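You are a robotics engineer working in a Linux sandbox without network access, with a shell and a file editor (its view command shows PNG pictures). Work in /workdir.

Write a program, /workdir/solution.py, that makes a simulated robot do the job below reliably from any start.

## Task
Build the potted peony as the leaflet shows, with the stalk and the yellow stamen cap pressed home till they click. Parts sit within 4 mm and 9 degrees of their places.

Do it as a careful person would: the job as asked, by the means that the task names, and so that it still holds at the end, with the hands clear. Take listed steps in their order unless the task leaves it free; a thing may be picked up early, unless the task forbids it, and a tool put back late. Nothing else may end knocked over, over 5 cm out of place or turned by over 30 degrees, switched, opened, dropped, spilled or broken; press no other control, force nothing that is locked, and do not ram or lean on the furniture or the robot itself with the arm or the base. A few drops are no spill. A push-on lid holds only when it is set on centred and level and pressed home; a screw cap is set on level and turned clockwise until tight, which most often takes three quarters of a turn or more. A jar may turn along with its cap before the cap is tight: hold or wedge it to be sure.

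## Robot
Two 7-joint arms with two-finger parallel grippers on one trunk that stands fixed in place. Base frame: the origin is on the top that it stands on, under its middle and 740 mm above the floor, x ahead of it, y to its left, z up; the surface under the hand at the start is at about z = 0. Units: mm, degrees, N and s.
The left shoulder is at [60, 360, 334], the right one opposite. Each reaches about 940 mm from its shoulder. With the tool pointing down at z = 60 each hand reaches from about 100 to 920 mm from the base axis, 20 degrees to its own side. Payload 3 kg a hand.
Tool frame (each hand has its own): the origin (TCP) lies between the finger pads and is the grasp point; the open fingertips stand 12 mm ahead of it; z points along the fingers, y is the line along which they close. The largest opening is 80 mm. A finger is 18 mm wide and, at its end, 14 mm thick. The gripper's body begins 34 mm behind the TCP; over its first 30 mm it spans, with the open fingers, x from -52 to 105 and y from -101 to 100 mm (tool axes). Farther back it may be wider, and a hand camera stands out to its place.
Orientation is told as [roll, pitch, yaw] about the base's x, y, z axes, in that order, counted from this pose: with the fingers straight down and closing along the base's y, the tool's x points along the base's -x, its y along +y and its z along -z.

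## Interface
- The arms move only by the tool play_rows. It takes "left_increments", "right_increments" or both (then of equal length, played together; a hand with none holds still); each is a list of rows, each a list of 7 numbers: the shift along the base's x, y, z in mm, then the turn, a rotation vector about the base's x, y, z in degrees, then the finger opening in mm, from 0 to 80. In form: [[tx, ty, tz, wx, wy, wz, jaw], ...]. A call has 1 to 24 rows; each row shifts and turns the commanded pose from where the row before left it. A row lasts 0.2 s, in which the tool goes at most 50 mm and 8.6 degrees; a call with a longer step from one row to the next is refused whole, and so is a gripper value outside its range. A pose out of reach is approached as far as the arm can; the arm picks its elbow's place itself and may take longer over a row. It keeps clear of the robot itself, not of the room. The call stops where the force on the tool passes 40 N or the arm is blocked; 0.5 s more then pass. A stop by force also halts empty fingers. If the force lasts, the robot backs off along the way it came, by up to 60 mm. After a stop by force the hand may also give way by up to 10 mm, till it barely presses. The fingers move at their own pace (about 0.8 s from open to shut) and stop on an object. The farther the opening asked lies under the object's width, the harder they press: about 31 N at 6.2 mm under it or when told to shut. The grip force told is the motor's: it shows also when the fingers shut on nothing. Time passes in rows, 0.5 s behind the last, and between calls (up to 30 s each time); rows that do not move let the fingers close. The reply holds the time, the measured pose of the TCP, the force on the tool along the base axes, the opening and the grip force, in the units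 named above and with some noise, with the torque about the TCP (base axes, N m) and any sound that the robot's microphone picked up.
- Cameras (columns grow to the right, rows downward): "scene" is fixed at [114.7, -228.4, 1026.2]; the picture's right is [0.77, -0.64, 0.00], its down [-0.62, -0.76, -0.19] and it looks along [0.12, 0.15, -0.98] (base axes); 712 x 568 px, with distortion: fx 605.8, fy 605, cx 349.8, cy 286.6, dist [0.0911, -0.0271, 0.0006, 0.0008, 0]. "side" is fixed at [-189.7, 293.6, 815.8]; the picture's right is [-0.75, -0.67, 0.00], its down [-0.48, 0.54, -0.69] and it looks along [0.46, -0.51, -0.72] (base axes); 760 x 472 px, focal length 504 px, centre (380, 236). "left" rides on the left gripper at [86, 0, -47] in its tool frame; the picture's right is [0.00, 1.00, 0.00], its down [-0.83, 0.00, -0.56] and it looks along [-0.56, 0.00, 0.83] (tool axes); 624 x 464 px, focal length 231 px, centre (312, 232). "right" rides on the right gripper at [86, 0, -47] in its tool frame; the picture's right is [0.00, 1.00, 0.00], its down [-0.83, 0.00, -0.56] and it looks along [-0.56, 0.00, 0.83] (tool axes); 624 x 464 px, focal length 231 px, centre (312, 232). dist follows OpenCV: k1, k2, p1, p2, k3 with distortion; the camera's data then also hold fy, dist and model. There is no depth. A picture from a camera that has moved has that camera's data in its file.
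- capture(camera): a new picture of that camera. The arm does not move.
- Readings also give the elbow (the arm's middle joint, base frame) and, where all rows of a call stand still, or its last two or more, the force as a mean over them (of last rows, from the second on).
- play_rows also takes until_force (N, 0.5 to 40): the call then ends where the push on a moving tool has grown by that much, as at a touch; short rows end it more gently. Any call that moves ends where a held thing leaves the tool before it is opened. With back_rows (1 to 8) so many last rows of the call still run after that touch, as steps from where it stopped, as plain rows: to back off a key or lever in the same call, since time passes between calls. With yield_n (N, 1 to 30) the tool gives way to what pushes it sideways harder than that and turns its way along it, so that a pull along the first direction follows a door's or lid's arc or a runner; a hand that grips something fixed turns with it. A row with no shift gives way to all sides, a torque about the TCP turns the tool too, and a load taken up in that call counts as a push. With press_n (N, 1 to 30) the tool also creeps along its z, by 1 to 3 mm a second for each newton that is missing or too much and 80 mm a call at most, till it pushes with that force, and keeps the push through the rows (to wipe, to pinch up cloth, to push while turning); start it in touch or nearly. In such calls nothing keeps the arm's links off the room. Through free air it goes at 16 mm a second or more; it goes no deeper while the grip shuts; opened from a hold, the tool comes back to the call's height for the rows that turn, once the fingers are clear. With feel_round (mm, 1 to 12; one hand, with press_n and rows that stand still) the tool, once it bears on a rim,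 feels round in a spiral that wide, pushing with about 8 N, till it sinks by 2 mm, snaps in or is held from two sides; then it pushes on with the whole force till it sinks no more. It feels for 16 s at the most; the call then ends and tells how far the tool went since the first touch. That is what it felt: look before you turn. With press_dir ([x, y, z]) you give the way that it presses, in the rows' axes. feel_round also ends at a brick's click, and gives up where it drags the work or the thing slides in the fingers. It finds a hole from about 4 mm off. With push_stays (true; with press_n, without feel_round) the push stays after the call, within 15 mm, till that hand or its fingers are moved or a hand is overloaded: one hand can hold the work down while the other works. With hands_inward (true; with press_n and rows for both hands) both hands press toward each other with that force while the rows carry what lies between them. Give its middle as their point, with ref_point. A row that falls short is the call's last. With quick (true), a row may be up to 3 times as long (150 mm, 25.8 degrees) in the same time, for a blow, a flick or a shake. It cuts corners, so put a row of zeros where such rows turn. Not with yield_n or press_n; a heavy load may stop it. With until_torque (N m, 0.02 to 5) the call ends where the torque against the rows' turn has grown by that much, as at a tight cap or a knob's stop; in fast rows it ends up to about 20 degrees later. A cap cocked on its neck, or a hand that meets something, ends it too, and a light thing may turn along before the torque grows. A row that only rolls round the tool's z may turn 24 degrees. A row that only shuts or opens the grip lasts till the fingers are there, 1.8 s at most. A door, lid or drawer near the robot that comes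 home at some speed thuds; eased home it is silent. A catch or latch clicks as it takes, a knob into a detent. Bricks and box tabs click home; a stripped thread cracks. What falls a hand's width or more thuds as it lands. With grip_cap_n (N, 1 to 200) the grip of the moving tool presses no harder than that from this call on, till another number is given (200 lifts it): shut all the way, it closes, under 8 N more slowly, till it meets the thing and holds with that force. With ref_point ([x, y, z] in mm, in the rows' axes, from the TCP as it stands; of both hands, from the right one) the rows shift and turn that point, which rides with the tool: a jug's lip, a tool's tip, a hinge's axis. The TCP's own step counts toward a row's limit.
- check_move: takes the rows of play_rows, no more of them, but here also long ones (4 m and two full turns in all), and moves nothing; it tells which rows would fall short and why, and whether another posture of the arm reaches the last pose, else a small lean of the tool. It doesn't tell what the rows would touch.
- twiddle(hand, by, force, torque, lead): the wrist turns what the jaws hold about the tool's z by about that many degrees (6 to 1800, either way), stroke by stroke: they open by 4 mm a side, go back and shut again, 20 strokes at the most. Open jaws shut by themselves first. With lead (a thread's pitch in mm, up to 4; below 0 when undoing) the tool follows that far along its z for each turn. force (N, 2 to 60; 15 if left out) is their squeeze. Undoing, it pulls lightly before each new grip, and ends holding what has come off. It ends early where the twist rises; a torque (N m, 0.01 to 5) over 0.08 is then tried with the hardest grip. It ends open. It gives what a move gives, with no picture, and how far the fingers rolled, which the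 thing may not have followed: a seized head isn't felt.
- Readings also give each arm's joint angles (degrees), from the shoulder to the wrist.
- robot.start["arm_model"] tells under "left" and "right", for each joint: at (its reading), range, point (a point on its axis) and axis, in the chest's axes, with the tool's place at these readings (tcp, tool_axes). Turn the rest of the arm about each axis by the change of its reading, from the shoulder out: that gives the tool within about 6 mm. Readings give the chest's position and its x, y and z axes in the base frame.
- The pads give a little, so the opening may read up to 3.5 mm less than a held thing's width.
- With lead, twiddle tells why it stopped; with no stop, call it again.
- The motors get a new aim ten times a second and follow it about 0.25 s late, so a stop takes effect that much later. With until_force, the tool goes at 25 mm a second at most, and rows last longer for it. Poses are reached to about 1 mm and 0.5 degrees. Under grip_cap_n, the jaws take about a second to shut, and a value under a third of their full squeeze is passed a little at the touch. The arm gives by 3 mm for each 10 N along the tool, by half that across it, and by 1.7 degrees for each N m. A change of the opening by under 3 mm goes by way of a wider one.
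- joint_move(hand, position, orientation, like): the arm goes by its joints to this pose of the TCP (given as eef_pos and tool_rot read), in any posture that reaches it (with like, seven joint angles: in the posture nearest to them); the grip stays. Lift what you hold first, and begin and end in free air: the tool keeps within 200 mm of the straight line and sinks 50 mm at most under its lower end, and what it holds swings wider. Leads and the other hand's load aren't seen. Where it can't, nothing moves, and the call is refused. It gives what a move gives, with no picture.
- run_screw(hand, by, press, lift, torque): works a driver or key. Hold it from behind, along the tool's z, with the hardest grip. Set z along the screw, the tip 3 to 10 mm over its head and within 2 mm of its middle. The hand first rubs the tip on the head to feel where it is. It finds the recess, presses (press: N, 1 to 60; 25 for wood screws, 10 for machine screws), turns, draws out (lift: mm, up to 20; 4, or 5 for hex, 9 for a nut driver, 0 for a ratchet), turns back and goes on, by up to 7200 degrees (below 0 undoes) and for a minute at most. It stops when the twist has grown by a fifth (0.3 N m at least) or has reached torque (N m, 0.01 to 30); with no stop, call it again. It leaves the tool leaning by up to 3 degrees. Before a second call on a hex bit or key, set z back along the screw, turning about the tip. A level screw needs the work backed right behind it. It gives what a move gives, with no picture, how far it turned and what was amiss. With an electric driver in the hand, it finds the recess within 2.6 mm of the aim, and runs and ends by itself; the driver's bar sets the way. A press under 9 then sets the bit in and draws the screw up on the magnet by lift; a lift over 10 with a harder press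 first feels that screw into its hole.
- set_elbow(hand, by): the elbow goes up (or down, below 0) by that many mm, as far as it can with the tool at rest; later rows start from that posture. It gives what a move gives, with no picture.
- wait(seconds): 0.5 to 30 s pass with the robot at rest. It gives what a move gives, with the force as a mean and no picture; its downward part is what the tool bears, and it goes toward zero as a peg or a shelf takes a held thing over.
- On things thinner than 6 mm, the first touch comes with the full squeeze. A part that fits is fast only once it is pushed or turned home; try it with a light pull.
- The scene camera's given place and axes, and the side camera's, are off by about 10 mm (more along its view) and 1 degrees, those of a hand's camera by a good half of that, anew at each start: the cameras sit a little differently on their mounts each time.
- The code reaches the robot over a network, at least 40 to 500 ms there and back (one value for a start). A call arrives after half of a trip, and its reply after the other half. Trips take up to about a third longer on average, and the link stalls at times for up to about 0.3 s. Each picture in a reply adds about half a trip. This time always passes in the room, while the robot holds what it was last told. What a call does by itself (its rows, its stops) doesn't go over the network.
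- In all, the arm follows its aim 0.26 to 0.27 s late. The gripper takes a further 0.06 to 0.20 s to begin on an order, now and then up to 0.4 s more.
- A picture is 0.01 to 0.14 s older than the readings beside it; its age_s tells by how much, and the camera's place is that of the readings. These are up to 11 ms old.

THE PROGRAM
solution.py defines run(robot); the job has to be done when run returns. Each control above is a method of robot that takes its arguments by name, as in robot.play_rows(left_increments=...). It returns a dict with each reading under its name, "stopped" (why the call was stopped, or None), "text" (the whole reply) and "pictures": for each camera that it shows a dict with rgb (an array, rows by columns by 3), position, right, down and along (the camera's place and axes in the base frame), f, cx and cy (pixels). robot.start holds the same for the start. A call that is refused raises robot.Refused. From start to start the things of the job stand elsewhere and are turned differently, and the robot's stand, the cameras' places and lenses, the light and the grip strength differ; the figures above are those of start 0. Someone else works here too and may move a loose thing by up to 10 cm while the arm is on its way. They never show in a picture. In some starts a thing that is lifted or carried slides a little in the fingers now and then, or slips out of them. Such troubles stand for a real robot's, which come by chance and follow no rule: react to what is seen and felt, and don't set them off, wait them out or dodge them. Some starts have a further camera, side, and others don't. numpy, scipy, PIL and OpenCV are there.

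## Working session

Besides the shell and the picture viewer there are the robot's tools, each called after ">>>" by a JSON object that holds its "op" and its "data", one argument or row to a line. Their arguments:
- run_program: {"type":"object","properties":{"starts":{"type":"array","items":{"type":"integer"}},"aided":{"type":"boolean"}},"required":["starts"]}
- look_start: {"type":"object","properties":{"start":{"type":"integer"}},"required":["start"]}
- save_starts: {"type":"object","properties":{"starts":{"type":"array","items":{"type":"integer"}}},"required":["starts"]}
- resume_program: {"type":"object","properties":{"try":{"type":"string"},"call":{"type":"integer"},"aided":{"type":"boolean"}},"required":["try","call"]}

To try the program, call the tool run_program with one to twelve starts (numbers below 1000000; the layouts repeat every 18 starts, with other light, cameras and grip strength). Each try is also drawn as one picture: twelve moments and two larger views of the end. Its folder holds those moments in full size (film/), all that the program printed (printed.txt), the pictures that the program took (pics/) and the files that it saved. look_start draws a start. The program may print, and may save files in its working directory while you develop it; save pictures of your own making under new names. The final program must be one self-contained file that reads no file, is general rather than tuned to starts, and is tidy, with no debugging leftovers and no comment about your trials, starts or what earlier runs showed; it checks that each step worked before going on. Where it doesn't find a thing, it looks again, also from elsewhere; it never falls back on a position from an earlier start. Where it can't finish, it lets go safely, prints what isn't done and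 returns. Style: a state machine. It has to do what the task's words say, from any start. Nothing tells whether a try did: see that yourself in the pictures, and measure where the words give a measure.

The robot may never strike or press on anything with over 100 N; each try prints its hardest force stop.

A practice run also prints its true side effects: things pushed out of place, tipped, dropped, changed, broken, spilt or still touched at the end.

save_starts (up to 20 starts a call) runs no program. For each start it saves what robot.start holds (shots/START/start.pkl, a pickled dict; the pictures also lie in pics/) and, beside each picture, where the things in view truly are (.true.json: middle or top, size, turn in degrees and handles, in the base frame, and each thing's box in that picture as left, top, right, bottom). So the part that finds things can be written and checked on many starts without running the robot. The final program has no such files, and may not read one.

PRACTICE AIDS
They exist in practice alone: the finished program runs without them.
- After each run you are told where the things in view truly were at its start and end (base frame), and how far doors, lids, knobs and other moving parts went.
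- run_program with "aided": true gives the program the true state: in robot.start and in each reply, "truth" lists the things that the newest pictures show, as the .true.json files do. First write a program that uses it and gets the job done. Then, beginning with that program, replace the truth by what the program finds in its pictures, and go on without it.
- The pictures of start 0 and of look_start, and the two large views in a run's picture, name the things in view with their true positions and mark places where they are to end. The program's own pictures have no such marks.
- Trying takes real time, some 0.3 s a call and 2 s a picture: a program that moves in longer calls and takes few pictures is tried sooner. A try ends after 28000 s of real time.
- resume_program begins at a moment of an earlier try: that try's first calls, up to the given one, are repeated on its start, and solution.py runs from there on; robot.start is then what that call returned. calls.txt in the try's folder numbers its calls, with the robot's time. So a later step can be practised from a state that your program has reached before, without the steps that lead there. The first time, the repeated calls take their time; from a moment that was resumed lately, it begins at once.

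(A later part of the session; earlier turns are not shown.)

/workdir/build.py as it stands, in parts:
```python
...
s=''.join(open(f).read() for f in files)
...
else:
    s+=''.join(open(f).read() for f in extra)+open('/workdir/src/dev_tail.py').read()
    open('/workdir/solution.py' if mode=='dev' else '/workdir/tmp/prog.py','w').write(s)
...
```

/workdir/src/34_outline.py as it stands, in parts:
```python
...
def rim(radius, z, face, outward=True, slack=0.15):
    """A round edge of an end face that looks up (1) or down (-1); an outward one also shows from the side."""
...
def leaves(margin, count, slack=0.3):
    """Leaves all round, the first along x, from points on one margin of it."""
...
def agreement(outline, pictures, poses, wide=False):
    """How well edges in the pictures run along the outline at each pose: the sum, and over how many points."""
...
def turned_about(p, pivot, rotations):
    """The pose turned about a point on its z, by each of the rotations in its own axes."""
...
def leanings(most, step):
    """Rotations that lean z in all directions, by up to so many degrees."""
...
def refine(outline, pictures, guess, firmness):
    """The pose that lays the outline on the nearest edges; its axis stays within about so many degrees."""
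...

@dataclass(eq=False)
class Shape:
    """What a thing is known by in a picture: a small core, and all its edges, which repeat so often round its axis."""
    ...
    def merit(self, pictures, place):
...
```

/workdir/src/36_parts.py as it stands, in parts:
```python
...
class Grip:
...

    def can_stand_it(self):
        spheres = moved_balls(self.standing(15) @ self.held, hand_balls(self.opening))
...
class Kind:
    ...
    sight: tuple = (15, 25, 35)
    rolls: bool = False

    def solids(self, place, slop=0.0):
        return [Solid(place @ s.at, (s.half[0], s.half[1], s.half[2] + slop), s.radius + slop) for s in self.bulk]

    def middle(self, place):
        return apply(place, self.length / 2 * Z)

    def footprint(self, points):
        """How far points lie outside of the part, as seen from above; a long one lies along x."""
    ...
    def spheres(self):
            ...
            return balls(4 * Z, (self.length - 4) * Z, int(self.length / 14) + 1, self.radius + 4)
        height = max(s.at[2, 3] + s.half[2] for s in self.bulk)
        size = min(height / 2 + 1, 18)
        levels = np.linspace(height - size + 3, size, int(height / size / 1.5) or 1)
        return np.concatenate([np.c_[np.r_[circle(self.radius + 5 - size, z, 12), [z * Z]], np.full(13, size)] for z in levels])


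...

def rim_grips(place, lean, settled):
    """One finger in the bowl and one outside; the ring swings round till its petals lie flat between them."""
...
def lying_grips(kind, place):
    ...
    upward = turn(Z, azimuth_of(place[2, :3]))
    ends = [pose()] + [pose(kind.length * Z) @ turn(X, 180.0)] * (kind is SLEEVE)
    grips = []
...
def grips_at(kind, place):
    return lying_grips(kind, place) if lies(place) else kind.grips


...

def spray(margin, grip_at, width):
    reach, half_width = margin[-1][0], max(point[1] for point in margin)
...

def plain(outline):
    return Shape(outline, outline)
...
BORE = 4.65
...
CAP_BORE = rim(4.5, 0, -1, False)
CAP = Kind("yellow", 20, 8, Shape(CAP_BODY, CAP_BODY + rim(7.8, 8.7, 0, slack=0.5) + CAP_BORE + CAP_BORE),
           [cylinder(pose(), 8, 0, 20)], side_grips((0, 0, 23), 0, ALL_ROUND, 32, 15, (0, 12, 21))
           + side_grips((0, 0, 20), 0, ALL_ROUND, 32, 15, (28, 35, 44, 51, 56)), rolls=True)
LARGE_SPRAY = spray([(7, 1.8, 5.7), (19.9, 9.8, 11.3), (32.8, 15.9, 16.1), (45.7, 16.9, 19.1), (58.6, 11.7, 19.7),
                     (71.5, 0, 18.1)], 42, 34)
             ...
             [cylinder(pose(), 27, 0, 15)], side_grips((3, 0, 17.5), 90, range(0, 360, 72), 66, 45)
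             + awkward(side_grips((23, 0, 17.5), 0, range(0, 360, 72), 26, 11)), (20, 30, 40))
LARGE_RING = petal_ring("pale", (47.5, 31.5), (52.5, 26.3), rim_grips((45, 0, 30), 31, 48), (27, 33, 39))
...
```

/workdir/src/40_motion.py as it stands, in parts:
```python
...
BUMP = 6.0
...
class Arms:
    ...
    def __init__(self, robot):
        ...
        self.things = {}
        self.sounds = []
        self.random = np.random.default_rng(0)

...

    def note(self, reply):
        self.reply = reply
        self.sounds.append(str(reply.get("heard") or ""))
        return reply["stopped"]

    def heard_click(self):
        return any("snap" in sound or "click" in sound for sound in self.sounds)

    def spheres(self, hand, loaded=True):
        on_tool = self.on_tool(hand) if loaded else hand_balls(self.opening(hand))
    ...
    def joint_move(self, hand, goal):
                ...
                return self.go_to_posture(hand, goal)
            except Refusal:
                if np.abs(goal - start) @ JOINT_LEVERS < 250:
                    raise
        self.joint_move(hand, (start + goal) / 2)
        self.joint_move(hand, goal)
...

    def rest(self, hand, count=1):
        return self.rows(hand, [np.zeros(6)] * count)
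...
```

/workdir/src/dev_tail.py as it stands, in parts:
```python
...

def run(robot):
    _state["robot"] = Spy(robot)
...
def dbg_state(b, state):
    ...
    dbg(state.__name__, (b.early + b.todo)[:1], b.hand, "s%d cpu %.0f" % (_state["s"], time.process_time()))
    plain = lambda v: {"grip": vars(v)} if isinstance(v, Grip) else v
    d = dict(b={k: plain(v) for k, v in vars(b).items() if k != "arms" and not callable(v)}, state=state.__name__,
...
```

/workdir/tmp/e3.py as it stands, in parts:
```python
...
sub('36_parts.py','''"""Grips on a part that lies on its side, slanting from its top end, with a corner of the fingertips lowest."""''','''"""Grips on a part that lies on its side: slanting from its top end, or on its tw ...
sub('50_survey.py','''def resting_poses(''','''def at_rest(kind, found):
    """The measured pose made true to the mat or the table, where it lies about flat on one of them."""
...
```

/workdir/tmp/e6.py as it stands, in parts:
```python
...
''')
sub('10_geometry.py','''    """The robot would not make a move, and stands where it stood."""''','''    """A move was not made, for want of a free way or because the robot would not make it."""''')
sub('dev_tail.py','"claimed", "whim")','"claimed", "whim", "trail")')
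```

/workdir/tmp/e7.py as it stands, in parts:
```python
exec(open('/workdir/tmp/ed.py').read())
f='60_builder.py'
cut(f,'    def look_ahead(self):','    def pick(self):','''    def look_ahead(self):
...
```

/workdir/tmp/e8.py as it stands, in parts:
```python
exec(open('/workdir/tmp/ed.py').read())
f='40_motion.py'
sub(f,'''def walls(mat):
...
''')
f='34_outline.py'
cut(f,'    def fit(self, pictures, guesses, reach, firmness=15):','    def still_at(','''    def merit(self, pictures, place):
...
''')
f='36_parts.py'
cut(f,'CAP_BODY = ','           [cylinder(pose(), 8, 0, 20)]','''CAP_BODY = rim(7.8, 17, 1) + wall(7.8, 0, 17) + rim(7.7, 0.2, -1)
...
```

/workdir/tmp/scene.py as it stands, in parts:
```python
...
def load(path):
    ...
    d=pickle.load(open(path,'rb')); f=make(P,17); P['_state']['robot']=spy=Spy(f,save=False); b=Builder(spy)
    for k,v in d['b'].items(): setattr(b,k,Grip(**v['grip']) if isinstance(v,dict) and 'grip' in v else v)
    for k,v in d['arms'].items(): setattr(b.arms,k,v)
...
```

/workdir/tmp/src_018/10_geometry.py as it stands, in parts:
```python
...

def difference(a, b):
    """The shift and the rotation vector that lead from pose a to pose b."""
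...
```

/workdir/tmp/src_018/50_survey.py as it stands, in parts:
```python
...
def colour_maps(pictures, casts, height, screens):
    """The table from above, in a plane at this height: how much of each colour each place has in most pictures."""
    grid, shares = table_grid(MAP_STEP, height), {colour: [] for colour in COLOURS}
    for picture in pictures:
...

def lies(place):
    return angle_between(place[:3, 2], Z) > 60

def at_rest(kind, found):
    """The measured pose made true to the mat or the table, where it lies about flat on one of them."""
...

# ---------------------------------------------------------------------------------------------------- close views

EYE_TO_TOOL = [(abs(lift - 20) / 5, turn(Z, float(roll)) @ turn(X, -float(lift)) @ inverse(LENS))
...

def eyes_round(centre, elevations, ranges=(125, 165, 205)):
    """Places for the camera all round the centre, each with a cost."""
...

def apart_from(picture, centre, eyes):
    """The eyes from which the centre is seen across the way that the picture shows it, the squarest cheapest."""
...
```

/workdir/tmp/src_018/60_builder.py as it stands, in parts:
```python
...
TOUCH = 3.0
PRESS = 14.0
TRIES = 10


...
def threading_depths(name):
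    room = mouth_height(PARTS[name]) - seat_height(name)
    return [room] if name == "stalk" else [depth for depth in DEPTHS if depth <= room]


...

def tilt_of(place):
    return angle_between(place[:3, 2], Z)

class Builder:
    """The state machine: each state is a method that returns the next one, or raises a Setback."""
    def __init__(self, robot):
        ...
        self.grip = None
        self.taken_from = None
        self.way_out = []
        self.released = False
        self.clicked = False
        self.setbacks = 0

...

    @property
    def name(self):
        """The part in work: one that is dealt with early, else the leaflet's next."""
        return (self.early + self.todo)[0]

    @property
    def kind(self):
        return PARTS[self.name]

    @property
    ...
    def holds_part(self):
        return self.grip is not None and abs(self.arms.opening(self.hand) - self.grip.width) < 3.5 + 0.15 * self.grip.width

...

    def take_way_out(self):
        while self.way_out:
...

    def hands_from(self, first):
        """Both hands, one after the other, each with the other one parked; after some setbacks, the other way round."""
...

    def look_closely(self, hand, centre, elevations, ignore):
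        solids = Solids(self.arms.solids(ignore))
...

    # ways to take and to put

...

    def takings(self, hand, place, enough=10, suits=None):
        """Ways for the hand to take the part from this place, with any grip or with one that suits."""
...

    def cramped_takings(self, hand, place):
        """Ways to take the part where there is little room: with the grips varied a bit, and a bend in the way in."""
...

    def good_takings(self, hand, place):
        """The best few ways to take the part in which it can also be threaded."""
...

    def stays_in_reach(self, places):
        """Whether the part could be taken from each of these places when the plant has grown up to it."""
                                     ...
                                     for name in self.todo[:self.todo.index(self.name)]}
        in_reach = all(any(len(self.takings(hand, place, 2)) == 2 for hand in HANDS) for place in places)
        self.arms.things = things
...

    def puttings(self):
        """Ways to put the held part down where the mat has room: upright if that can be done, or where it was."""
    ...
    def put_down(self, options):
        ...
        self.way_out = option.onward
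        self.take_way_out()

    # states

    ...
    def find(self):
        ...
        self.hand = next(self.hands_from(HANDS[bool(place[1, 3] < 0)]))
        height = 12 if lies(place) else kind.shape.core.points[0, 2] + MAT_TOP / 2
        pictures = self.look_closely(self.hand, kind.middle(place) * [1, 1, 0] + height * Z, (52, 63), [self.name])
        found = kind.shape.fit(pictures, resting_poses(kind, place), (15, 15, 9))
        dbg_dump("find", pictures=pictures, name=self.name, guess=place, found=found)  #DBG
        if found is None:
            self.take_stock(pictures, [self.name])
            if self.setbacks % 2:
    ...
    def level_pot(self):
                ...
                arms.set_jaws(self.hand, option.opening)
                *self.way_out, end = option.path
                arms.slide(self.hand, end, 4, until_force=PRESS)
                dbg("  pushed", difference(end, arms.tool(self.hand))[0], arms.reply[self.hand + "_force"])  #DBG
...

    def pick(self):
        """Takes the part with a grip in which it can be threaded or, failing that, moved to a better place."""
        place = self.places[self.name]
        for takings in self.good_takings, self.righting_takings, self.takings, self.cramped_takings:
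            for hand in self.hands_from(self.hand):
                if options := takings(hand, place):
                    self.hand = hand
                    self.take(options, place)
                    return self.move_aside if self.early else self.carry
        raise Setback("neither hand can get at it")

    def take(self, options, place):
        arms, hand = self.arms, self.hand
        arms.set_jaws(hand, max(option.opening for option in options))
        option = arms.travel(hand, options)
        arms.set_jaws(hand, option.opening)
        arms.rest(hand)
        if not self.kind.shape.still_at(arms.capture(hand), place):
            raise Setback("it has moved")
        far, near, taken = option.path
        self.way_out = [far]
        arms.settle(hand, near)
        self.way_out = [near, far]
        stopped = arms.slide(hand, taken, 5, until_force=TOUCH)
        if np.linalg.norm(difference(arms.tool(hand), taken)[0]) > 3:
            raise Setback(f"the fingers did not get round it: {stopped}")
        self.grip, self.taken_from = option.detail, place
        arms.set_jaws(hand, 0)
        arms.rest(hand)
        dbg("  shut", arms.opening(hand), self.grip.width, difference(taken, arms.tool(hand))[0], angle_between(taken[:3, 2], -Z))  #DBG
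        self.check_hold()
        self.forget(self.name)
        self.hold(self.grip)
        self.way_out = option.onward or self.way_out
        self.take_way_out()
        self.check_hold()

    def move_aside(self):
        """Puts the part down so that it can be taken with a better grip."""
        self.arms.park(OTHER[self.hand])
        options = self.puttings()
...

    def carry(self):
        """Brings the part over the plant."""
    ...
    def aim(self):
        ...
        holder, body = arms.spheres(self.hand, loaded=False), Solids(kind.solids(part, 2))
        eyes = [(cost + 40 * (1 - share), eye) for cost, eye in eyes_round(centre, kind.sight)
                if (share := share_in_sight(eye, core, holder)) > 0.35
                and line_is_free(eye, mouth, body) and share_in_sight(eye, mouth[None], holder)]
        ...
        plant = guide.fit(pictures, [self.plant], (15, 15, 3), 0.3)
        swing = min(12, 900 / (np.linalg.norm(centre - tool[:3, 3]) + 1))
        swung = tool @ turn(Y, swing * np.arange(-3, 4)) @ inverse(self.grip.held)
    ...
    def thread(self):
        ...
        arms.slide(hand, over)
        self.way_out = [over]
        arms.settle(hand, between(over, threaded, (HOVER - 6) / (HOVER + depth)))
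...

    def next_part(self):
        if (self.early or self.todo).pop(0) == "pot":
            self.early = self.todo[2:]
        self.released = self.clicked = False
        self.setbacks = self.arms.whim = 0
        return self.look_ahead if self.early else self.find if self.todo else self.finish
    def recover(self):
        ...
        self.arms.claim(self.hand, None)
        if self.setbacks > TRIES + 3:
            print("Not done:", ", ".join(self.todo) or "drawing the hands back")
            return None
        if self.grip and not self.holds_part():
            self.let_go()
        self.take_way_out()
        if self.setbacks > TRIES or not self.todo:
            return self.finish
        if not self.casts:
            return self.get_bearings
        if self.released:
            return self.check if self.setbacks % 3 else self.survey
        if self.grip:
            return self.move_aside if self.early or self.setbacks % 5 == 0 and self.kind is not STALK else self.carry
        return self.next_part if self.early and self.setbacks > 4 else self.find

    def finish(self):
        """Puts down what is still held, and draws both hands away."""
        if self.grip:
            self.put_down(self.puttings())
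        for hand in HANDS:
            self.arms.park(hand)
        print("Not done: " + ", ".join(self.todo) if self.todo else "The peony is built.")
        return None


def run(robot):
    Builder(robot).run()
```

```bash
cd /workdir; cp -r src tmp/src_019; cat > tmp/e9.py <<'E'
exec(open('/workdir/tmp/ed.py').read())
G,O,P,M,S,B='10_geometry.py','34_outline.py','36_parts.py','40_motion.py','50_survey.py','60_builder.py'
sub(G,'''def difference(a, b):''','''def end_for_end(p, length):
    return p @ pose(length * Z) @ turn(X, 180.0)


def tilt_of(p):
    return angle_between(p[:3, 2], Z)


def lies(p):
    return 60 < tilt_of(p) < 120


def overturned(p):
    return tilt_of(p) >= 120


def difference(a, b):''')
cut(S,'def lies(place):','def at_rest','')
cut(B,'def tilt_of(place):','class Builder','')

# parts
cut(P,'    def can_stand_it(self):','@dataclass(eq=False)','''    @property
    def by_the_foot(self):
        return self.held[2, 2] > 0.5

    def fits(self, opening):
        return abs(opening - self.width) < 3.5 + 0.15 * self.width


''')
sub(P,'''    rolls: bool = False

''','''    rolls: bool = False
    underside: Shape = None
    foot_grips: list = ()

    @property
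    def height(self):
        return max(s.at[2, 3] + s.half[2] for s in self.bulk)

''')
sub(P,'''        height = max(s.at[2, 3] + s.half[2] for s in self.bulk)
        size = min(height / 2 + 1, 18)
        levels = np.linspace(height - size + 3, size, int(height / size / 1.5) or 1)
        return np.concatenate([np.c_[np.r_[circle(self.radius + 5 - size, z, 12), [z * Z]], np.full(13, size)] for z in levels])
''','''        size = min(self.height / 2 + 1, 18)
        levels = np.linspace(self.height - size + 3, size, int(self.height / size / 1.5) or 1)
        centres = np.concatenate([np.r_[circle(self.radius + 5 - size, z, 12), [z * Z]] for z in levels])
        return np.c_[centres, np.full(len(centres), size)]
''')
sub(P,'''def rim_grips(''','''def from_below(grips, length=0.0):
    """The same grips on the other end of a part of this length."""
    other_end = end_for_end(pose(), length)
    return [replace(grip, taken=other_end @ grip.taken, held=other_end @ grip.held) for grip in grips]


def foot_grips(radius, depth):
    """The fingertips on the hub of an overturned part, which stands out by this depth."""
    return from_below(side_grips((FINGERTIP - depth) * Z, 0, ALL_ROUND, 2 * radius + 10, 2 * radius - 0.5, (0,)))


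def rim_grips(''')
sub(P,"ends = [pose()] + [pose(kind.length * Z) @ turn(X, 180.0)] * (kind is SLEEVE)","ends = [pose()] + [end_for_end(pose(), kind.length)] * (kind is SLEEVE)")
sub(P,'''    return lying_grips(kind, place) if lies(place) else kind.grips
''','''    return kind.foot_grips if overturned(place) else lying_grips(kind, place) if lies(place) else kind.grips


def attitudes(kind, grip):
    """The poses, each with a cost, in which the grip can set the part on the ground with the hand clear of it."""
    standing = [(lean, grip.standing(lean)) for lean in (0, 8, 15)] * (kind is not STALK)
    lying = [(60, on_its_side(kind, kind.radius * Z, 0) @ turn(Z, 180.0) @ grip.standing(0))] * kind.rolls
    hand = moved_balls(grip.held, hand_balls(grip.opening))
    return [(cost, place) for cost, place in standing + lying if (apply(place, hand[:, :3])[:, 2] - hand[:, 3]).min() > 1]
''')
cut(P,'def spray(','def plain(','''def underside(radius, far_edges, folds=0):
    core = rim(radius, 0.4, -1) + rim(BORE, 0.3, -1, False)
    return Shape(core, core + far_edges, folds)


def spray(margin, grip_at, width):
    reach, half_width = margin[-1][0], max(point[1] for point in margin)
    blades = [Solid(turn(Z, 120.0 * k) @ pose((0.6 * reach, 0, 13)), (0.4 * reach - half_width, 0, 8), half_width + 1)
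              for k in range(3)]
    core, edges = hub(7.2, 16, 5), leaves(margin, 3)
    return Kind("green", 16, reach, Shape(core, core + edges, 3), blades + [cylinder(pose(), 9, 0, 16)],
                side_grips((grip_at, 0, 20), 0, (0, 120, 240), width + 20, width), (20, 30, 40),
                underside=underside(7.2, edges, 3), foot_grips=foot_grips(7.2, 4))


def petal_ring(colour, inner, outer, grips, sight):
    """A bowl of two layers of petals, each given by the radius and the height of its rim."""
    core = hub(7.4, 16, 7)
    bulk = [cylinder(pose(), 0.65 * outer[0], 0, 12), cylinder(pose(), outer[0] + 1.5, 12, inner[1] + 1)]
    return Kind(colour, 16, outer[0], Shape(core, core + rim(*inner, 1, slack=0.8) + rim(*outer, 1, slack=0.8)),
                bulk, grips, sight, underside=underside(7.4, rim(*outer, -1, slack=0.8)), foot_grips=foot_grips(7.4, 3))


''')
cut(P,'CAP = Kind(','LARGE_SPRAY','''CAP_GRIPS = (side_grips((0, 0, 23), 0, ALL_ROUND, 32, 15, (0, 12, 21))
             + side_grips((0, 0, 20), 0, ALL_ROUND, 32, 15, (28, 35, 44, 51, 56)))
CAP = Kind("yellow", 20, 8, Shape(CAP_BODY, CAP_BODY + rim(7.8, 8.7, 0, slack=0.5) + CAP_BORE),
           [cylinder(pose(), 8, 0, 20)], CAP_GRIPS, rolls=True, foot_grips=from_below(CAP_GRIPS, 20))
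''')
sub(P,'''range(0, 360, 72), 26, 11)), (20, 30, 40))''','''range(0, 360, 72), 26, 11)), (20, 30, 40),
             underside=underside(8.3, leaves(SEPAL, 5), 5), foot_grips=foot_grips(8.3, 5.5))''')

# survey
sub(S,'''# ---------------------------------------------------------------------------------------------------- close views
''','''def locate(kind, pictures, place):
    """How the part that was seen at about this place lies in two close pictures, or None."""
    sides = [(kind.shape, resting_poses(kind, place))]
    if kind.underside:
        sides.append((kind.underside, pose((*kind.middle(place)[:2], kind.height + 3), DOWN) @ leanings(24, 12)))
    fits = [(shape, shape.fit(pictures, guesses, (15, 15, 9))) for shape, guesses in sides]
    fits = [(shape.merit(pictures, found), found) for shape, found in fits if found is not None]
    return max(fits, key=lambda fit: fit[0], default=(0, None))[1]


def way_round(pictures, cap):
    """The cap's outline fits end for end too: the picture that looks most onto an end tells if the bore is there."""
    toward = [unit(picture.eye - CAP.middle(cap)) for picture in pictures]
    best = np.abs(toward @ cap[:3, 2]).argmax()
    both = [refine(CAP.shape.whole, pictures, place, 3) for place in (cap, end_for_end(cap, 17.2))]
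    foot_first, top_first = sorted(both, key=lambda place: toward[best] @ place[:3, 2])
    total, count = agreement(CAP_BORE, [pictures[best]], foot_first[None])
    dbg("  bore", total, count, toward[best] @ cap[:3, 2])  #DBG
    return foot_first if total[0] > (0.3 + 0.35 * abs(toward[best] @ cap[:3, 2])) * count[0] else top_first


# ---------------------------------------------------------------------------------------------------- close views
''')
cut(S,'def eyes_round(','def apart_from','''def eyes_round(frame, elevations, ranges=(125, 165, 205)):
    """Places for the camera all round the frame's z, each with a cost."""
    middle = elevations[len(elevations) // 2]
    return [((distance - ranges[0]) / 4 + abs(elevation - middle) / 3, apply(frame, distance * heading(azimuth, elevation)))
            for azimuth in range(0, 360, 20) for elevation in elevations for distance in ranges]


''')
sub(S,"    grid, shares = table_grid(MAP_STEP, height), {colour: [] for colour in COLOURS}","    grid, shares = table_grid(MAP_STEP, height), {colour: [] for colour in COLOURS}")

# arms
sub(M,'''        self.sounds = []
''','''        self.way_out = {hand: [] for hand in HANDS}
        self.clicked = self.popped = False
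''')
cut(M,'    def note(self, reply):','    def spheres(self, hand','''    def note(self, reply):
        self.reply, heard = reply, str(reply.get("heard") or "")
        self.clicked |= "snap" in heard or "click" in heard
        self.popped |= "pop" in heard
        return reply["stopped"]

''')
sub(M,'''    def rest(self, hand, count=1):''','''    def draw_back(self, hand):
        while self.way_out[hand]:
            if self.slide(hand, self.way_out[hand].pop(0), 10):
                raise Setback(f"the {hand} hand was stopped as it drew back")

    def rest(self, hand, count=1):''')
sub(M,'''            except Refusal:
                continue
            return option''','''            except Refusal:
                cut_off.append(option.posture)
                continue
            return option''')

# builder
sub(B,'''PRESS = 14.0
''','''PRESS = 14.0
HARD_PRESS = 25.0
''')
sub(B,'''    return [room] if name == "stalk" else [depth for depth in DEPTHS if depth <= room]
''','''    deepest = SLEEVE.length / 2 + 1 if PARTS[name] is SLEEVE else room
    return [room] if name == "stalk" else [depth for depth in DEPTHS if depth <= deepest]


def meetings(hand, grip):
    """Poses in the air in which the hand holds a part out with its top turned to the other hand."""
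    return [Option(abs(x - 450) / 10 + (z - 400) / 10 + abs(swerve) / 5,
                   [with_axis(pose((x, 0, z)), heading(-SIDE[hand] * (90 + swerve), rise)) @ turn(Z, spin) @ grip.held],
                   grip.width)
            for x in (400, 450, 500) for z in (400, 450) for swerve in (-20, 0, 20) for rise in (0, 25)
            for spin in np.arange(0, 360, 30.0)]
''')
sub(B,'''        self.taken_from = None
        self.way_out = []
        self.released = False
        self.clicked = False
''','''        self.putting_back = None
        self.released = False
        self.presses = 0
''')
sub(B,"abs(self.arms.opening(self.hand) - self.grip.width) < 3.5 + 0.15 * self.grip.width","self.grip.fits(self.arms.opening(self.hand))")
cut(B,'    def take_way_out(self):','    def hands_from','')
cut(B,'    def look_closely(','    # ways to take','''    def free_eyes(self, frame, elevations, ignore):
        solids = Solids(self.arms.solids(ignore))
        return [(cost, eye) for cost, eye in eyes_round(frame, elevations) if line_is_free(eye, frame[:3, 3], solids)]

    def look_closely(self, hand, frame, elevations, ignore):
        return self.look_twice(hand, frame[:3, 3], self.free_eyes(frame, elevations, ignore), frame[:3, 3])

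    def look_along(self, place):
        """A picture that looks onto one end of a lying part as squarely as there is room for."""
        centre = self.kind.middle(place)
        eyes = [(cost + 150 * max(0, 0.8 - abs(unit(eye - centre) @ place[:3, 2])), eye)
                for cost, eye in self.free_eyes(pose(centre), (28, 36, 44, 55), [self.name])]
        return self.arms.look(self.hand, self.arms.ranked(self.hand, views_from(eyes, centre)))

    def in_hand(self, pictures):
        """The pose of the held part, which may have slid or swung in the fingers, or None."""
        shape, tool, from_tool = self.held_shape(), self.arms.tool(self.hand), inverse(self.grip.held)
        pivot, gripped = shape.core.points[0, 2], tool @ from_tool
        swing = min(12, 900 / (np.linalg.norm(apply(from_tool, pivot * Z)) + 1))
        for steps in np.arange(-3, 4), np.r_[-7:-3, 4:8]:
            swung = tool @ turn(Y, swing * steps) @ from_tool
            found = shape.fit(pictures, np.concatenate([turned_about(p, pivot, leanings(12, 12)) for p in swung]), (12, 12, 12))
            if found is None:
                continue
            if self.kind in (SLEEVE, CAP) and angle_between(found[:3, 2], gripped[:3, 2]) < 8:
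                # So short a part shows its axis less well than the fingers set it.
                middle = pose(self.kind.length / 2 * Z)
                return refine(shape.whole, pictures, with_axis(found @ middle, gripped[:3, 2]) @ inverse(middle), 0.3)
            return found
        return None

''')
cut(B,'    def takings(self','    def cramped_takings','''    def takings(self, hand, place, grips=None, enough=10):
        """Ways for the hand to take the part from this place, with these grips or with any."""
        solids, body, options = Solids(self.arms.solids([self.name])), moved_balls(place, self.kind.spheres()), []
        for grip in grips_at(self.kind, place) if grips is None else grips:
            tool = place @ grip.taken
            option = self.taking(place, grip, tool, tool @ pose(-APPROACH * Z))
            if option.onward or solids.clearances(body[:, :3] - APPROACH * tool[:3, 2], body[:, 3]) > 0:
                options.append(option)
        return self.arms.ranked(hand, options, [self.name], enough)

''')
cut(B,'    def good_takings(','    def stays_in_reach','''    def good_takings(self, hand, place, grips=None):
        """The best few ways to take the part in which it can also be threaded."""
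        if self.early or overturned(place):
            return []
        good = (option for option in self.takings(hand, place, grips, 16) if self.threadings(hand, option.detail, 1))
        return list(itertools.islice(good, 3))

    def righting_takings(self, hand, place):
        """Ways to take a part that lies, or stands on its head, in which it can be put down more upright."""
        grips = [grip for grip in grips_at(self.kind, place) if tilt_of(place) > 60
                 and any(tilt_of(attitude) < tilt_of(place) - 45 for _, attitude in attitudes(self.kind, grip))]
        return self.takings(hand, place, grips, 4)

''')
sub(B,"len(self.takings(hand, place, 2)) == 2","len(self.takings(hand, place, enough=2)) == 2")
cut(B,'    def puttings(self):','    # states','''    def free_spots(self):
        """Places on the mat or the table that have room for the part, each with a cost, the best first."""
        radius = self.kind.radius
        spots = np.stack(np.meshgrid(np.arange(-245, 130, 25), np.arange(-450, 451, 25), [0]), -1).reshape(-1, 3)
        beyond = (np.abs(spots[:, :2]) - MAT_HALF).max(1)
        spots = apply(self.mat, spots + np.outer(beyond < 0, MAT_TOP * Z))
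        others = robot_stand() + self.arms.room[2:] + [s for shape in self.arms.things.values() for s in shape]
        room = Solids(others).clearances(spots[:, None] + 20 * Z, radius + 60.0) + 60
        shade = np.maximum(0, 180 + radius - np.linalg.norm(spots - self.plant[:3, 3], axis=1))
        costs = np.linalg.norm(spots - [360, 140 * SIDE[self.hand], 0], axis=1) / 12 + (shade - room) / 2
        from_shoulders = cdist(spots[:, :2], [arm.shoulder[:2] for arm in self.arms.kinematics.values()]).min(1)
        fit = (room > 15) & (np.abs(beyond) > radius + 20) & (from_shoulders > 250)
        return [(costs[k] + 50, spots[k]) for k in np.argsort(costs) if fit[k]]

    def puttings(self):
        """Ways to put the held part down: upright if that can be done, or else where it was."""
        options = [self.putting_back]
        for (cost, spot), spin, (extra, attitude) in itertools.product(
                self.free_spots()[:30], np.arange(0, 360, 30.0), attitudes(self.kind, self.grip)):
            place = pose(spot) @ turn(Z, spin) @ attitude
            tool = place @ self.grip.held
            options.append(Option(cost + extra, [shifted(tool, LIFT * Z), shifted(tool, 10 * Z), tool], self.grip.opening,
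                                  [tool @ pose(-APPROACH * Z)], place))
        return self.arms.ranked(self.hand, list(filter(None, options)), enough=24)

    def put_down(self, options):
        arms, hand = self.arms, self.hand
        option = arms.travel(hand, options)
        far, near, down = option.path
        arms.way_out[hand] = [far]
        self.check_hold()
        arms.slide(hand, near)
        arms.slide(hand, down, 2, until_force=TOUCH)
        self.let_go()
        self.remember(self.name, option.detail, 7)
        arms.way_out[hand] = list(option.onward)
        arms.draw_back(hand)

    def grasp(self, hand, options, place):
        """Brings the fingers round the part in the first of these ways that works, and shuts them."""
        arms = self.arms
        arms.set_jaws(hand, max(option.opening for option in options))
        option = arms.travel(hand, options)
        arms.set_jaws(hand, option.opening)
        arms.rest(hand)
        shape = overturned(place) and self.kind.underside or self.kind.shape
        if not shape.still_at(arms.capture(hand), place):
            raise Setback("it has moved")
        far, near, taken = option.path
        arms.way_out[hand] = [far]
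        arms.settle(hand, near)
        arms.way_out[hand] = [near, far]
        stopped = arms.slide(hand, taken, 5, until_force=TOUCH)
        if np.linalg.norm(difference(arms.tool(hand), taken)[0]) > 3:
            raise Setback(f"the fingers did not get round it: {stopped}")
        arms.set_jaws(hand, 0)
        arms.rest(hand)
        dbg("  shut", arms.opening(hand), option.detail.width, difference(taken, arms.tool(hand))[0], angle_between(taken[:3, 2], -Z))  #DBG
        if not option.detail.fits(arms.opening(hand)):
            arms.set_jaws(hand, option.opening)
            raise Setback("the fingers did not shut on it")
        self.forget(self.name)
        return option

''')
cut(B,'        height = 12 if lies(place)','        dbg_dump("find"','''        height = 12 if lies(place) else kind.shape.core.points[0, 2] + MAT_TOP / 2
        pictures = self.look_closely(self.hand, pose((*kind.middle(place)[:2], height)), (52, 63), [self.name])
        found = locate(kind, pictures, place)
        if found is not None and kind is CAP:
            found = way_round(pictures + [self.look_along(found)] if lies(found) else pictures, found)
''')
sub(B,'''                *self.way_out, end = option.path
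''','''                *arms.way_out[self.hand], end = option.path
''')
sub(B,'''                self.take_way_out()
                self.setbacks += 1''','''                arms.draw_back(self.hand)
                self.setbacks += 1''')
cut(B,'    def pick(self):','    def carry(self):','''    def pick(self):
        """Takes the part with a grip in which it can be threaded or, failing that, moved to a better place."""
        arms, place = self.arms, self.places[self.name]
        for takings in self.good_takings, self.righting_takings, self.takings, self.cramped_takings:
            for self.hand in self.hands_from(self.hand):
                try:
                    option = self.grasp(self.hand, takings(self.hand, place), place)
                except Refusal:
                    continue
                self.hold(option.detail)
                self.putting_back = Option(250, option.path, option.opening, option.path[-2::-1], place)
                arms.way_out[self.hand] = list(option.onward) or arms.way_out[self.hand]
                arms.draw_back(self.hand)
                self.check_hold()
                return self.deliver
        raise Setback("neither hand can get at it")

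    def deliver(self):
        """Decides where the held part goes."""
        if self.grip.by_the_foot and self.kind.underside:
            return self.hand_over
        stuck = self.setbacks % 5 == 4 and self.kind is not STALK
        return self.move_aside if self.early or self.grip.by_the_foot or stuck else self.carry

    def hand_over(self):
        """Holds an overturned part out to the other hand, which takes it from its top side."""
        arms, giver, taker, shape = self.arms, self.hand, OTHER[self.hand], self.kind.shape
        arms.park(taker)
        arms.travel(giver, arms.ranked(giver, meetings(giver, self.grip)))
        self.check_hold()
        place = arms.tool(giver) @ inverse(self.grip.held)
        pictures = self.look_closely(taker, place @ pose(shape.core.points[0] * Z), (52, 63), [])
        place = shape.fit(pictures, turned_about(place, 0, leanings(24, 12)), (8, 8, 8))
        dbg_dump("meet", pictures=pictures, name=self.name, guess=arms.tool(giver) @ inverse(self.grip.held), found=place)  #DBG
        if place is None:
            raise Setback("it is not to be made out in the hand")
        self.remember(self.name, place)
        arms.load[giver] = np.zeros((0, 4))
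        try:
            grips = [replace(grip, taken=grip.held) for grip in self.kind.grips]
            option = self.grasp(taker, self.good_takings(taker, place, grips) or self.takings(taker, place, grips), place)
        finally:
            self.forget(self.name)
            self.hold(self.grip)
        self.let_go()
        self.hand, self.putting_back = taker, None
        self.hold(option.detail)
        arms.draw_back(taker)
        self.check_hold()
        return self.deliver

    def move_aside(self):
        """Puts the part down so that it can be taken with a better grip."""
        self.arms.park(OTHER[self.hand])
        options = self.puttings()
        load, self.arms.load[self.hand] = self.arms.load[self.hand], np.zeros((0, 4))
        better = (o for o in options if not lies(o.detail) or self.righting_takings(self.hand, o.detail)
                  or self.good_takings(self.hand, o.detail))
        better = list(itertools.islice(better, 4))
        self.arms.load[self.hand] = load
        self.put_down(better or options)
        self.setbacks += 1
        return self.next_part if self.early else self.find if self.setbacks < TRIES else self.finish

''')
sub(B,"        arms.set_jaws(hand, max(option.opening for option in options))\n        option = arms.travel(hand, options)\n        arms.set_jaws(hand, option.opening)\n        arms.rest(hand)\n        shape",
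      "        arms.set_jaws(hand, max((option.opening for option in options), default=arms.jaws[hand]))\n        option = arms.travel(hand, options)\n        arms.set_jaws(hand, option.opening)\n        arms.rest(hand)\n        shape")
sub(B,"for cost, eye in eyes_round(centre, kind.sight)\n","for cost, eye in eyes_round(pose(centre), kind.sight)\n")
cut(B,'        swing = min(12, 900 / (np.linalg.norm(centre','        dbg_aim','''        found = self.in_hand(pictures)
''')
cut(B,'        self.way_out = [over]','    def next_part(self):','''        arms.way_out[hand] = [over]
        arms.settle(hand, between(over, threaded, (HOVER - 6) / (HOVER + depth)))
        self.check_hold()
        home = mouth_height(self.kind) - seat_height(self.name)
        goal = shifted(threaded, -2 * frame[:3, 2]) if depth == home else threaded
        arms.clicked = False
        stopped = arms.slide(hand, goal, 2.5, until_force=TOUCH)
        reached = depth - difference(threaded, arms.tool(hand))[0] @ frame[:3, 2]
        dbg("  threaded", depth, reached, arms.reply[hand + "_force"], arms.opening(hand))  #DBG
        if self.kind in (STALK, CAP) and stopped and reached > 2.5 and not arms.clicked:
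            arms.slide(hand, goal, 2, until_force=PRESS)
        elif reached < min(depth, 10) - 2:
            raise Setback("it did not go on")
        self.check_hold()
        if self.kind is STALK and not arms.clicked:
            raise Setback("it did not click")
        arms.way_out[hand] = list(option.onward)
        self.remember(self.name, frame @ pose(seat_height(self.name) * Z))
        return self.release

    def release(self):
        self.released = True
        self.let_go()
        self.arms.rest(self.hand)
        self.arms.draw_back(self.hand)
        return self.check

    def check(self):
        """Makes sure that the part sits in its place on the plant."""
        kind, seat = self.kind, self.plant @ pose(seat_height(self.name) * Z)
        core = pose(kind.shape.core.points[0] * Z)
        pictures = self.look_closely(next(self.hands_from(OTHER[self.hand])), seat @ core, kind.sight, [self.name, "stalk"])
        found = kind.shape.fit(pictures, [seat], (12, 12, 4) if kind is STALK else (4, 4, 8))
        dbg_dump("check", pictures=pictures, name=self.name, guess=seat, found=found)  #DBG
        if found is None:
            raise Setback("it is not seen in its place")
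        dbg("  seat", apply(inverse(seat), found[:3, 3]), angle_between(found[:3, 2], seat[:3, 2]), azimuth_of(found[:3, 0]))  #DBG
        if kind is STALK:
            self.move_plant(found @ pose(-SOCKET_FLOOR * Z), TIP_HEIGHT)
            seat = self.plant @ pose(SOCKET_FLOOR * Z)
        self.remember(self.name, seat @ turn(Z, azimuth_of((inverse(seat) @ found)[:3, 0])))
        off, _ = difference(seat @ core, found @ core)
        stands_proud = kind is CAP and not (self.presses and self.arms.clicked and off[2] < 1.3)
        if (stands_proud or self.arms.popped) and self.presses < 3:
            return self.press_home
        if np.linalg.norm(off) > 4 or angle_between(found[:3, 2], seat[:3, 2]) > 9:
            raise Setback("it does not sit in its place")
        if kind is CAP and not self.arms.clicked:
            raise Setback("it did not click")
        return self.next_part

    def press_home(self):
        """Pushes with the shut fingers on the cap, or on a stalk that has come loose."""
        arms = self.arms
        top = FINGERTIP + (seat_height(self.name) + CAP.length if self.kind is CAP else TIP_HEIGHT)
        paths = [[self.plant @ turn(Z, spin) @ pose((top + height) * Z, DOWN) for height in (APPROACH, -10)]
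                 for spin in np.arange(0, 360, 30.0)]
        hand = self.hand = next(self.hands_from(self.hand))
        arms.set_jaws(hand, 0)
        options = arms.ranked(hand, [Option(0, path, 0) for path in paths], ["stalk", self.name, self.built[-1]])
        over, pressed = arms.travel(hand, options).path
        arms.way_out[hand] = [over]
        arms.settle(hand, between(over, pressed, 0.6))
        self.presses, arms.popped = self.presses + 1, False
        for force in PRESS, HARD_PRESS:
            arms.slide(hand, pressed, 2, until_force=force)
            dbg("  pressed", difference(pressed, arms.tool(hand))[0], arms.reply[hand + "_force"])  #DBG
        arms.draw_back(hand)
        return self.check

''')
sub(B,'''        self.released = self.clicked = False
        self.setbacks = self.arms.whim = 0''','''        self.released = False
        self.setbacks = self.presses = self.arms.whim = 0''')
cut(B,'        if self.setbacks > TRIES + 3:','def run(robot)','''        if self.setbacks > TRIES + 3:
            return self.give_up
        if self.grip and not self.holds_part():
            self.let_go()
        for hand in HANDS:
            self.arms.draw_back(hand)
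        if self.setbacks > TRIES or not self.todo:
            return self.finish
        if not self.casts:
            return self.get_bearings
        if self.released:
            return self.check if self.setbacks % 3 else self.survey
        if self.grip:
            return self.deliver
        return self.next_part if self.early and self.setbacks > 4 else self.find

    def finish(self):
        """Puts down what is still held, and draws both hands away."""
        if self.grip:
            self.put_down(self.puttings())
        for hand in HANDS:
            self.arms.park(hand)
        print("Not done: " + ", ".join(self.todo) if self.todo else "The peony is built.")
        return None

    def give_up(self):
        """With no way left to plan, lowers what is still held till it touches, and lets go of it there."""
        if self.grip:
            tool = self.arms.tool(self.hand)
            self.arms.slide(self.hand, shifted(tool, -tool[2, 3] * Z), 4, until_force=TOUCH)
            self.let_go()
            self.arms.slide(self.hand, tool, 5, until_force=BUMP)
        print("Not done:", ", ".join(self.todo) or "drawing the hands back")
        return None


''')
sub('dev_tail.py','''plain = lambda v: {"grip": vars(v)} if isinstance(v, Grip) else v''','''plain = lambda v: {"grip": vars(v)} if isinstance(v, Grip) else {"option": vars(v)} if isinstance(v, Option) else v''')
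E
python3 tmp/e9.py && python3 build.py lib && grep -n "way_out\|heard_click\|taken_from\|\.sounds" src/*.py | grep -v "arms.way_out\|self.way_out\[hand\]"
sed -i "s/setattr(b,k,Grip(\*\*v\['grip'\]) if isinstance(v,dict) and 'grip' in v else v)/setattr(b,k,Grip(**v['grip']) if isinstance(v,dict) and 'grip' in v else Option(**v['option']) if isinstance(v,dict) and 'option' in v else v)/" tmp/scene.py; cat tmp/fake.py
```

```text
src/40_motion.py:242:        self.way_out = {hand: [] for hand in HANDS}
"""kinematic stand-in for the robot, to catch plain bugs offline"""
import pickle,sys,json,glob,numpy as np
def make(P,s):
    class Fake:
        class Refused(Exception): pass
        def __init__(f):
            f.start=pickle.load(open(f'/workdir/shots/{s}/start.pkl','rb')); f.K={h:P['Kinematics'](h,f.start) for h in P['HANDS']}
            f.q={h:np.array(f.start[h+'_joint angles']) for h in P['HANDS']}; f.op={h:80 for h in P['HANDS']}; f.t=0
            tr=[]
            for g in glob.glob(f'/workdir/shots/{s}/pics/*.true.json'):
                t=json.load(open(g)); tr+=t if isinstance(t,list) else t['things']
            f.start['truth']=tr
        def reply(f):
            f.t+=1; o={'stopped':None,'time':f.t}
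            for h in f.q:
                T=f.K[h].tool(f.q[h]); o[h+'_eef_pos']=T[:3,3].tolist(); o[h+'_tool_rot']=P['tool_angles'](T).tolist(); o[h+'_joint angles']=f.q[h].tolist(); o[h+'_opening']=f.op[h]; o[h+'_force']=[0,0,0]
            return o
        def joint_move(f,hand,position,orientation,like): f.q[hand]=np.array(like); return f.reply()
        def play_rows(f,**k):
            for h in f.q:
                for r in k.get(h+'_increments',[]):
                    T=f.K[h].tool(f.q[h]); T=P['pose'](T[:3,3]+r[:3],P['Rotation'].from_rotvec(r[3:6],degrees=True).as_matrix()@T[:3,:3]); q=f.K[h].follow(f.q[h],[T]); f.op[h]=r[6]
                    if q is None: print('fake: rows fell short',f.q[h].round()) if not np.array_equal(f.q[h],getattr(f,'l',0)) else 0; f.l=f.q[h]; break
                    f.q[h]=q[0]
            return f.reply()
        def capture(f,camera):
            C=f.K[camera].tool(f.q[camera])@P['LENS']; p=dict(f.start['pictures'][camera]); p.update(position=C[:3,3],right=C[:3,0],down=C[:3,1],along=C[:3,2])
            return {'pictures':{camera:p},'truth':None}
    return Fake()
if __name__=='__main__':
    P={}; exec(open('/workdir/tmp/prog.py').read(),P); s=int(sys.argv[1]); f=make(P,s)
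    print(P['LENS'].round(2))
    st=[t for t in f.start['truth'] if t['name']=='flower stalk'][0]['centre']
    P['find_mat']=lambda p:P['pose']((st[0]-116,st[1]+251,0)); P['calibrate']=lambda p:dict.fromkeys(P['HANDS'],np.eye(4))
    P['_state']['robot']=P['Spy'](f,save=False); P['_run'](P['_state']['robot'])
```

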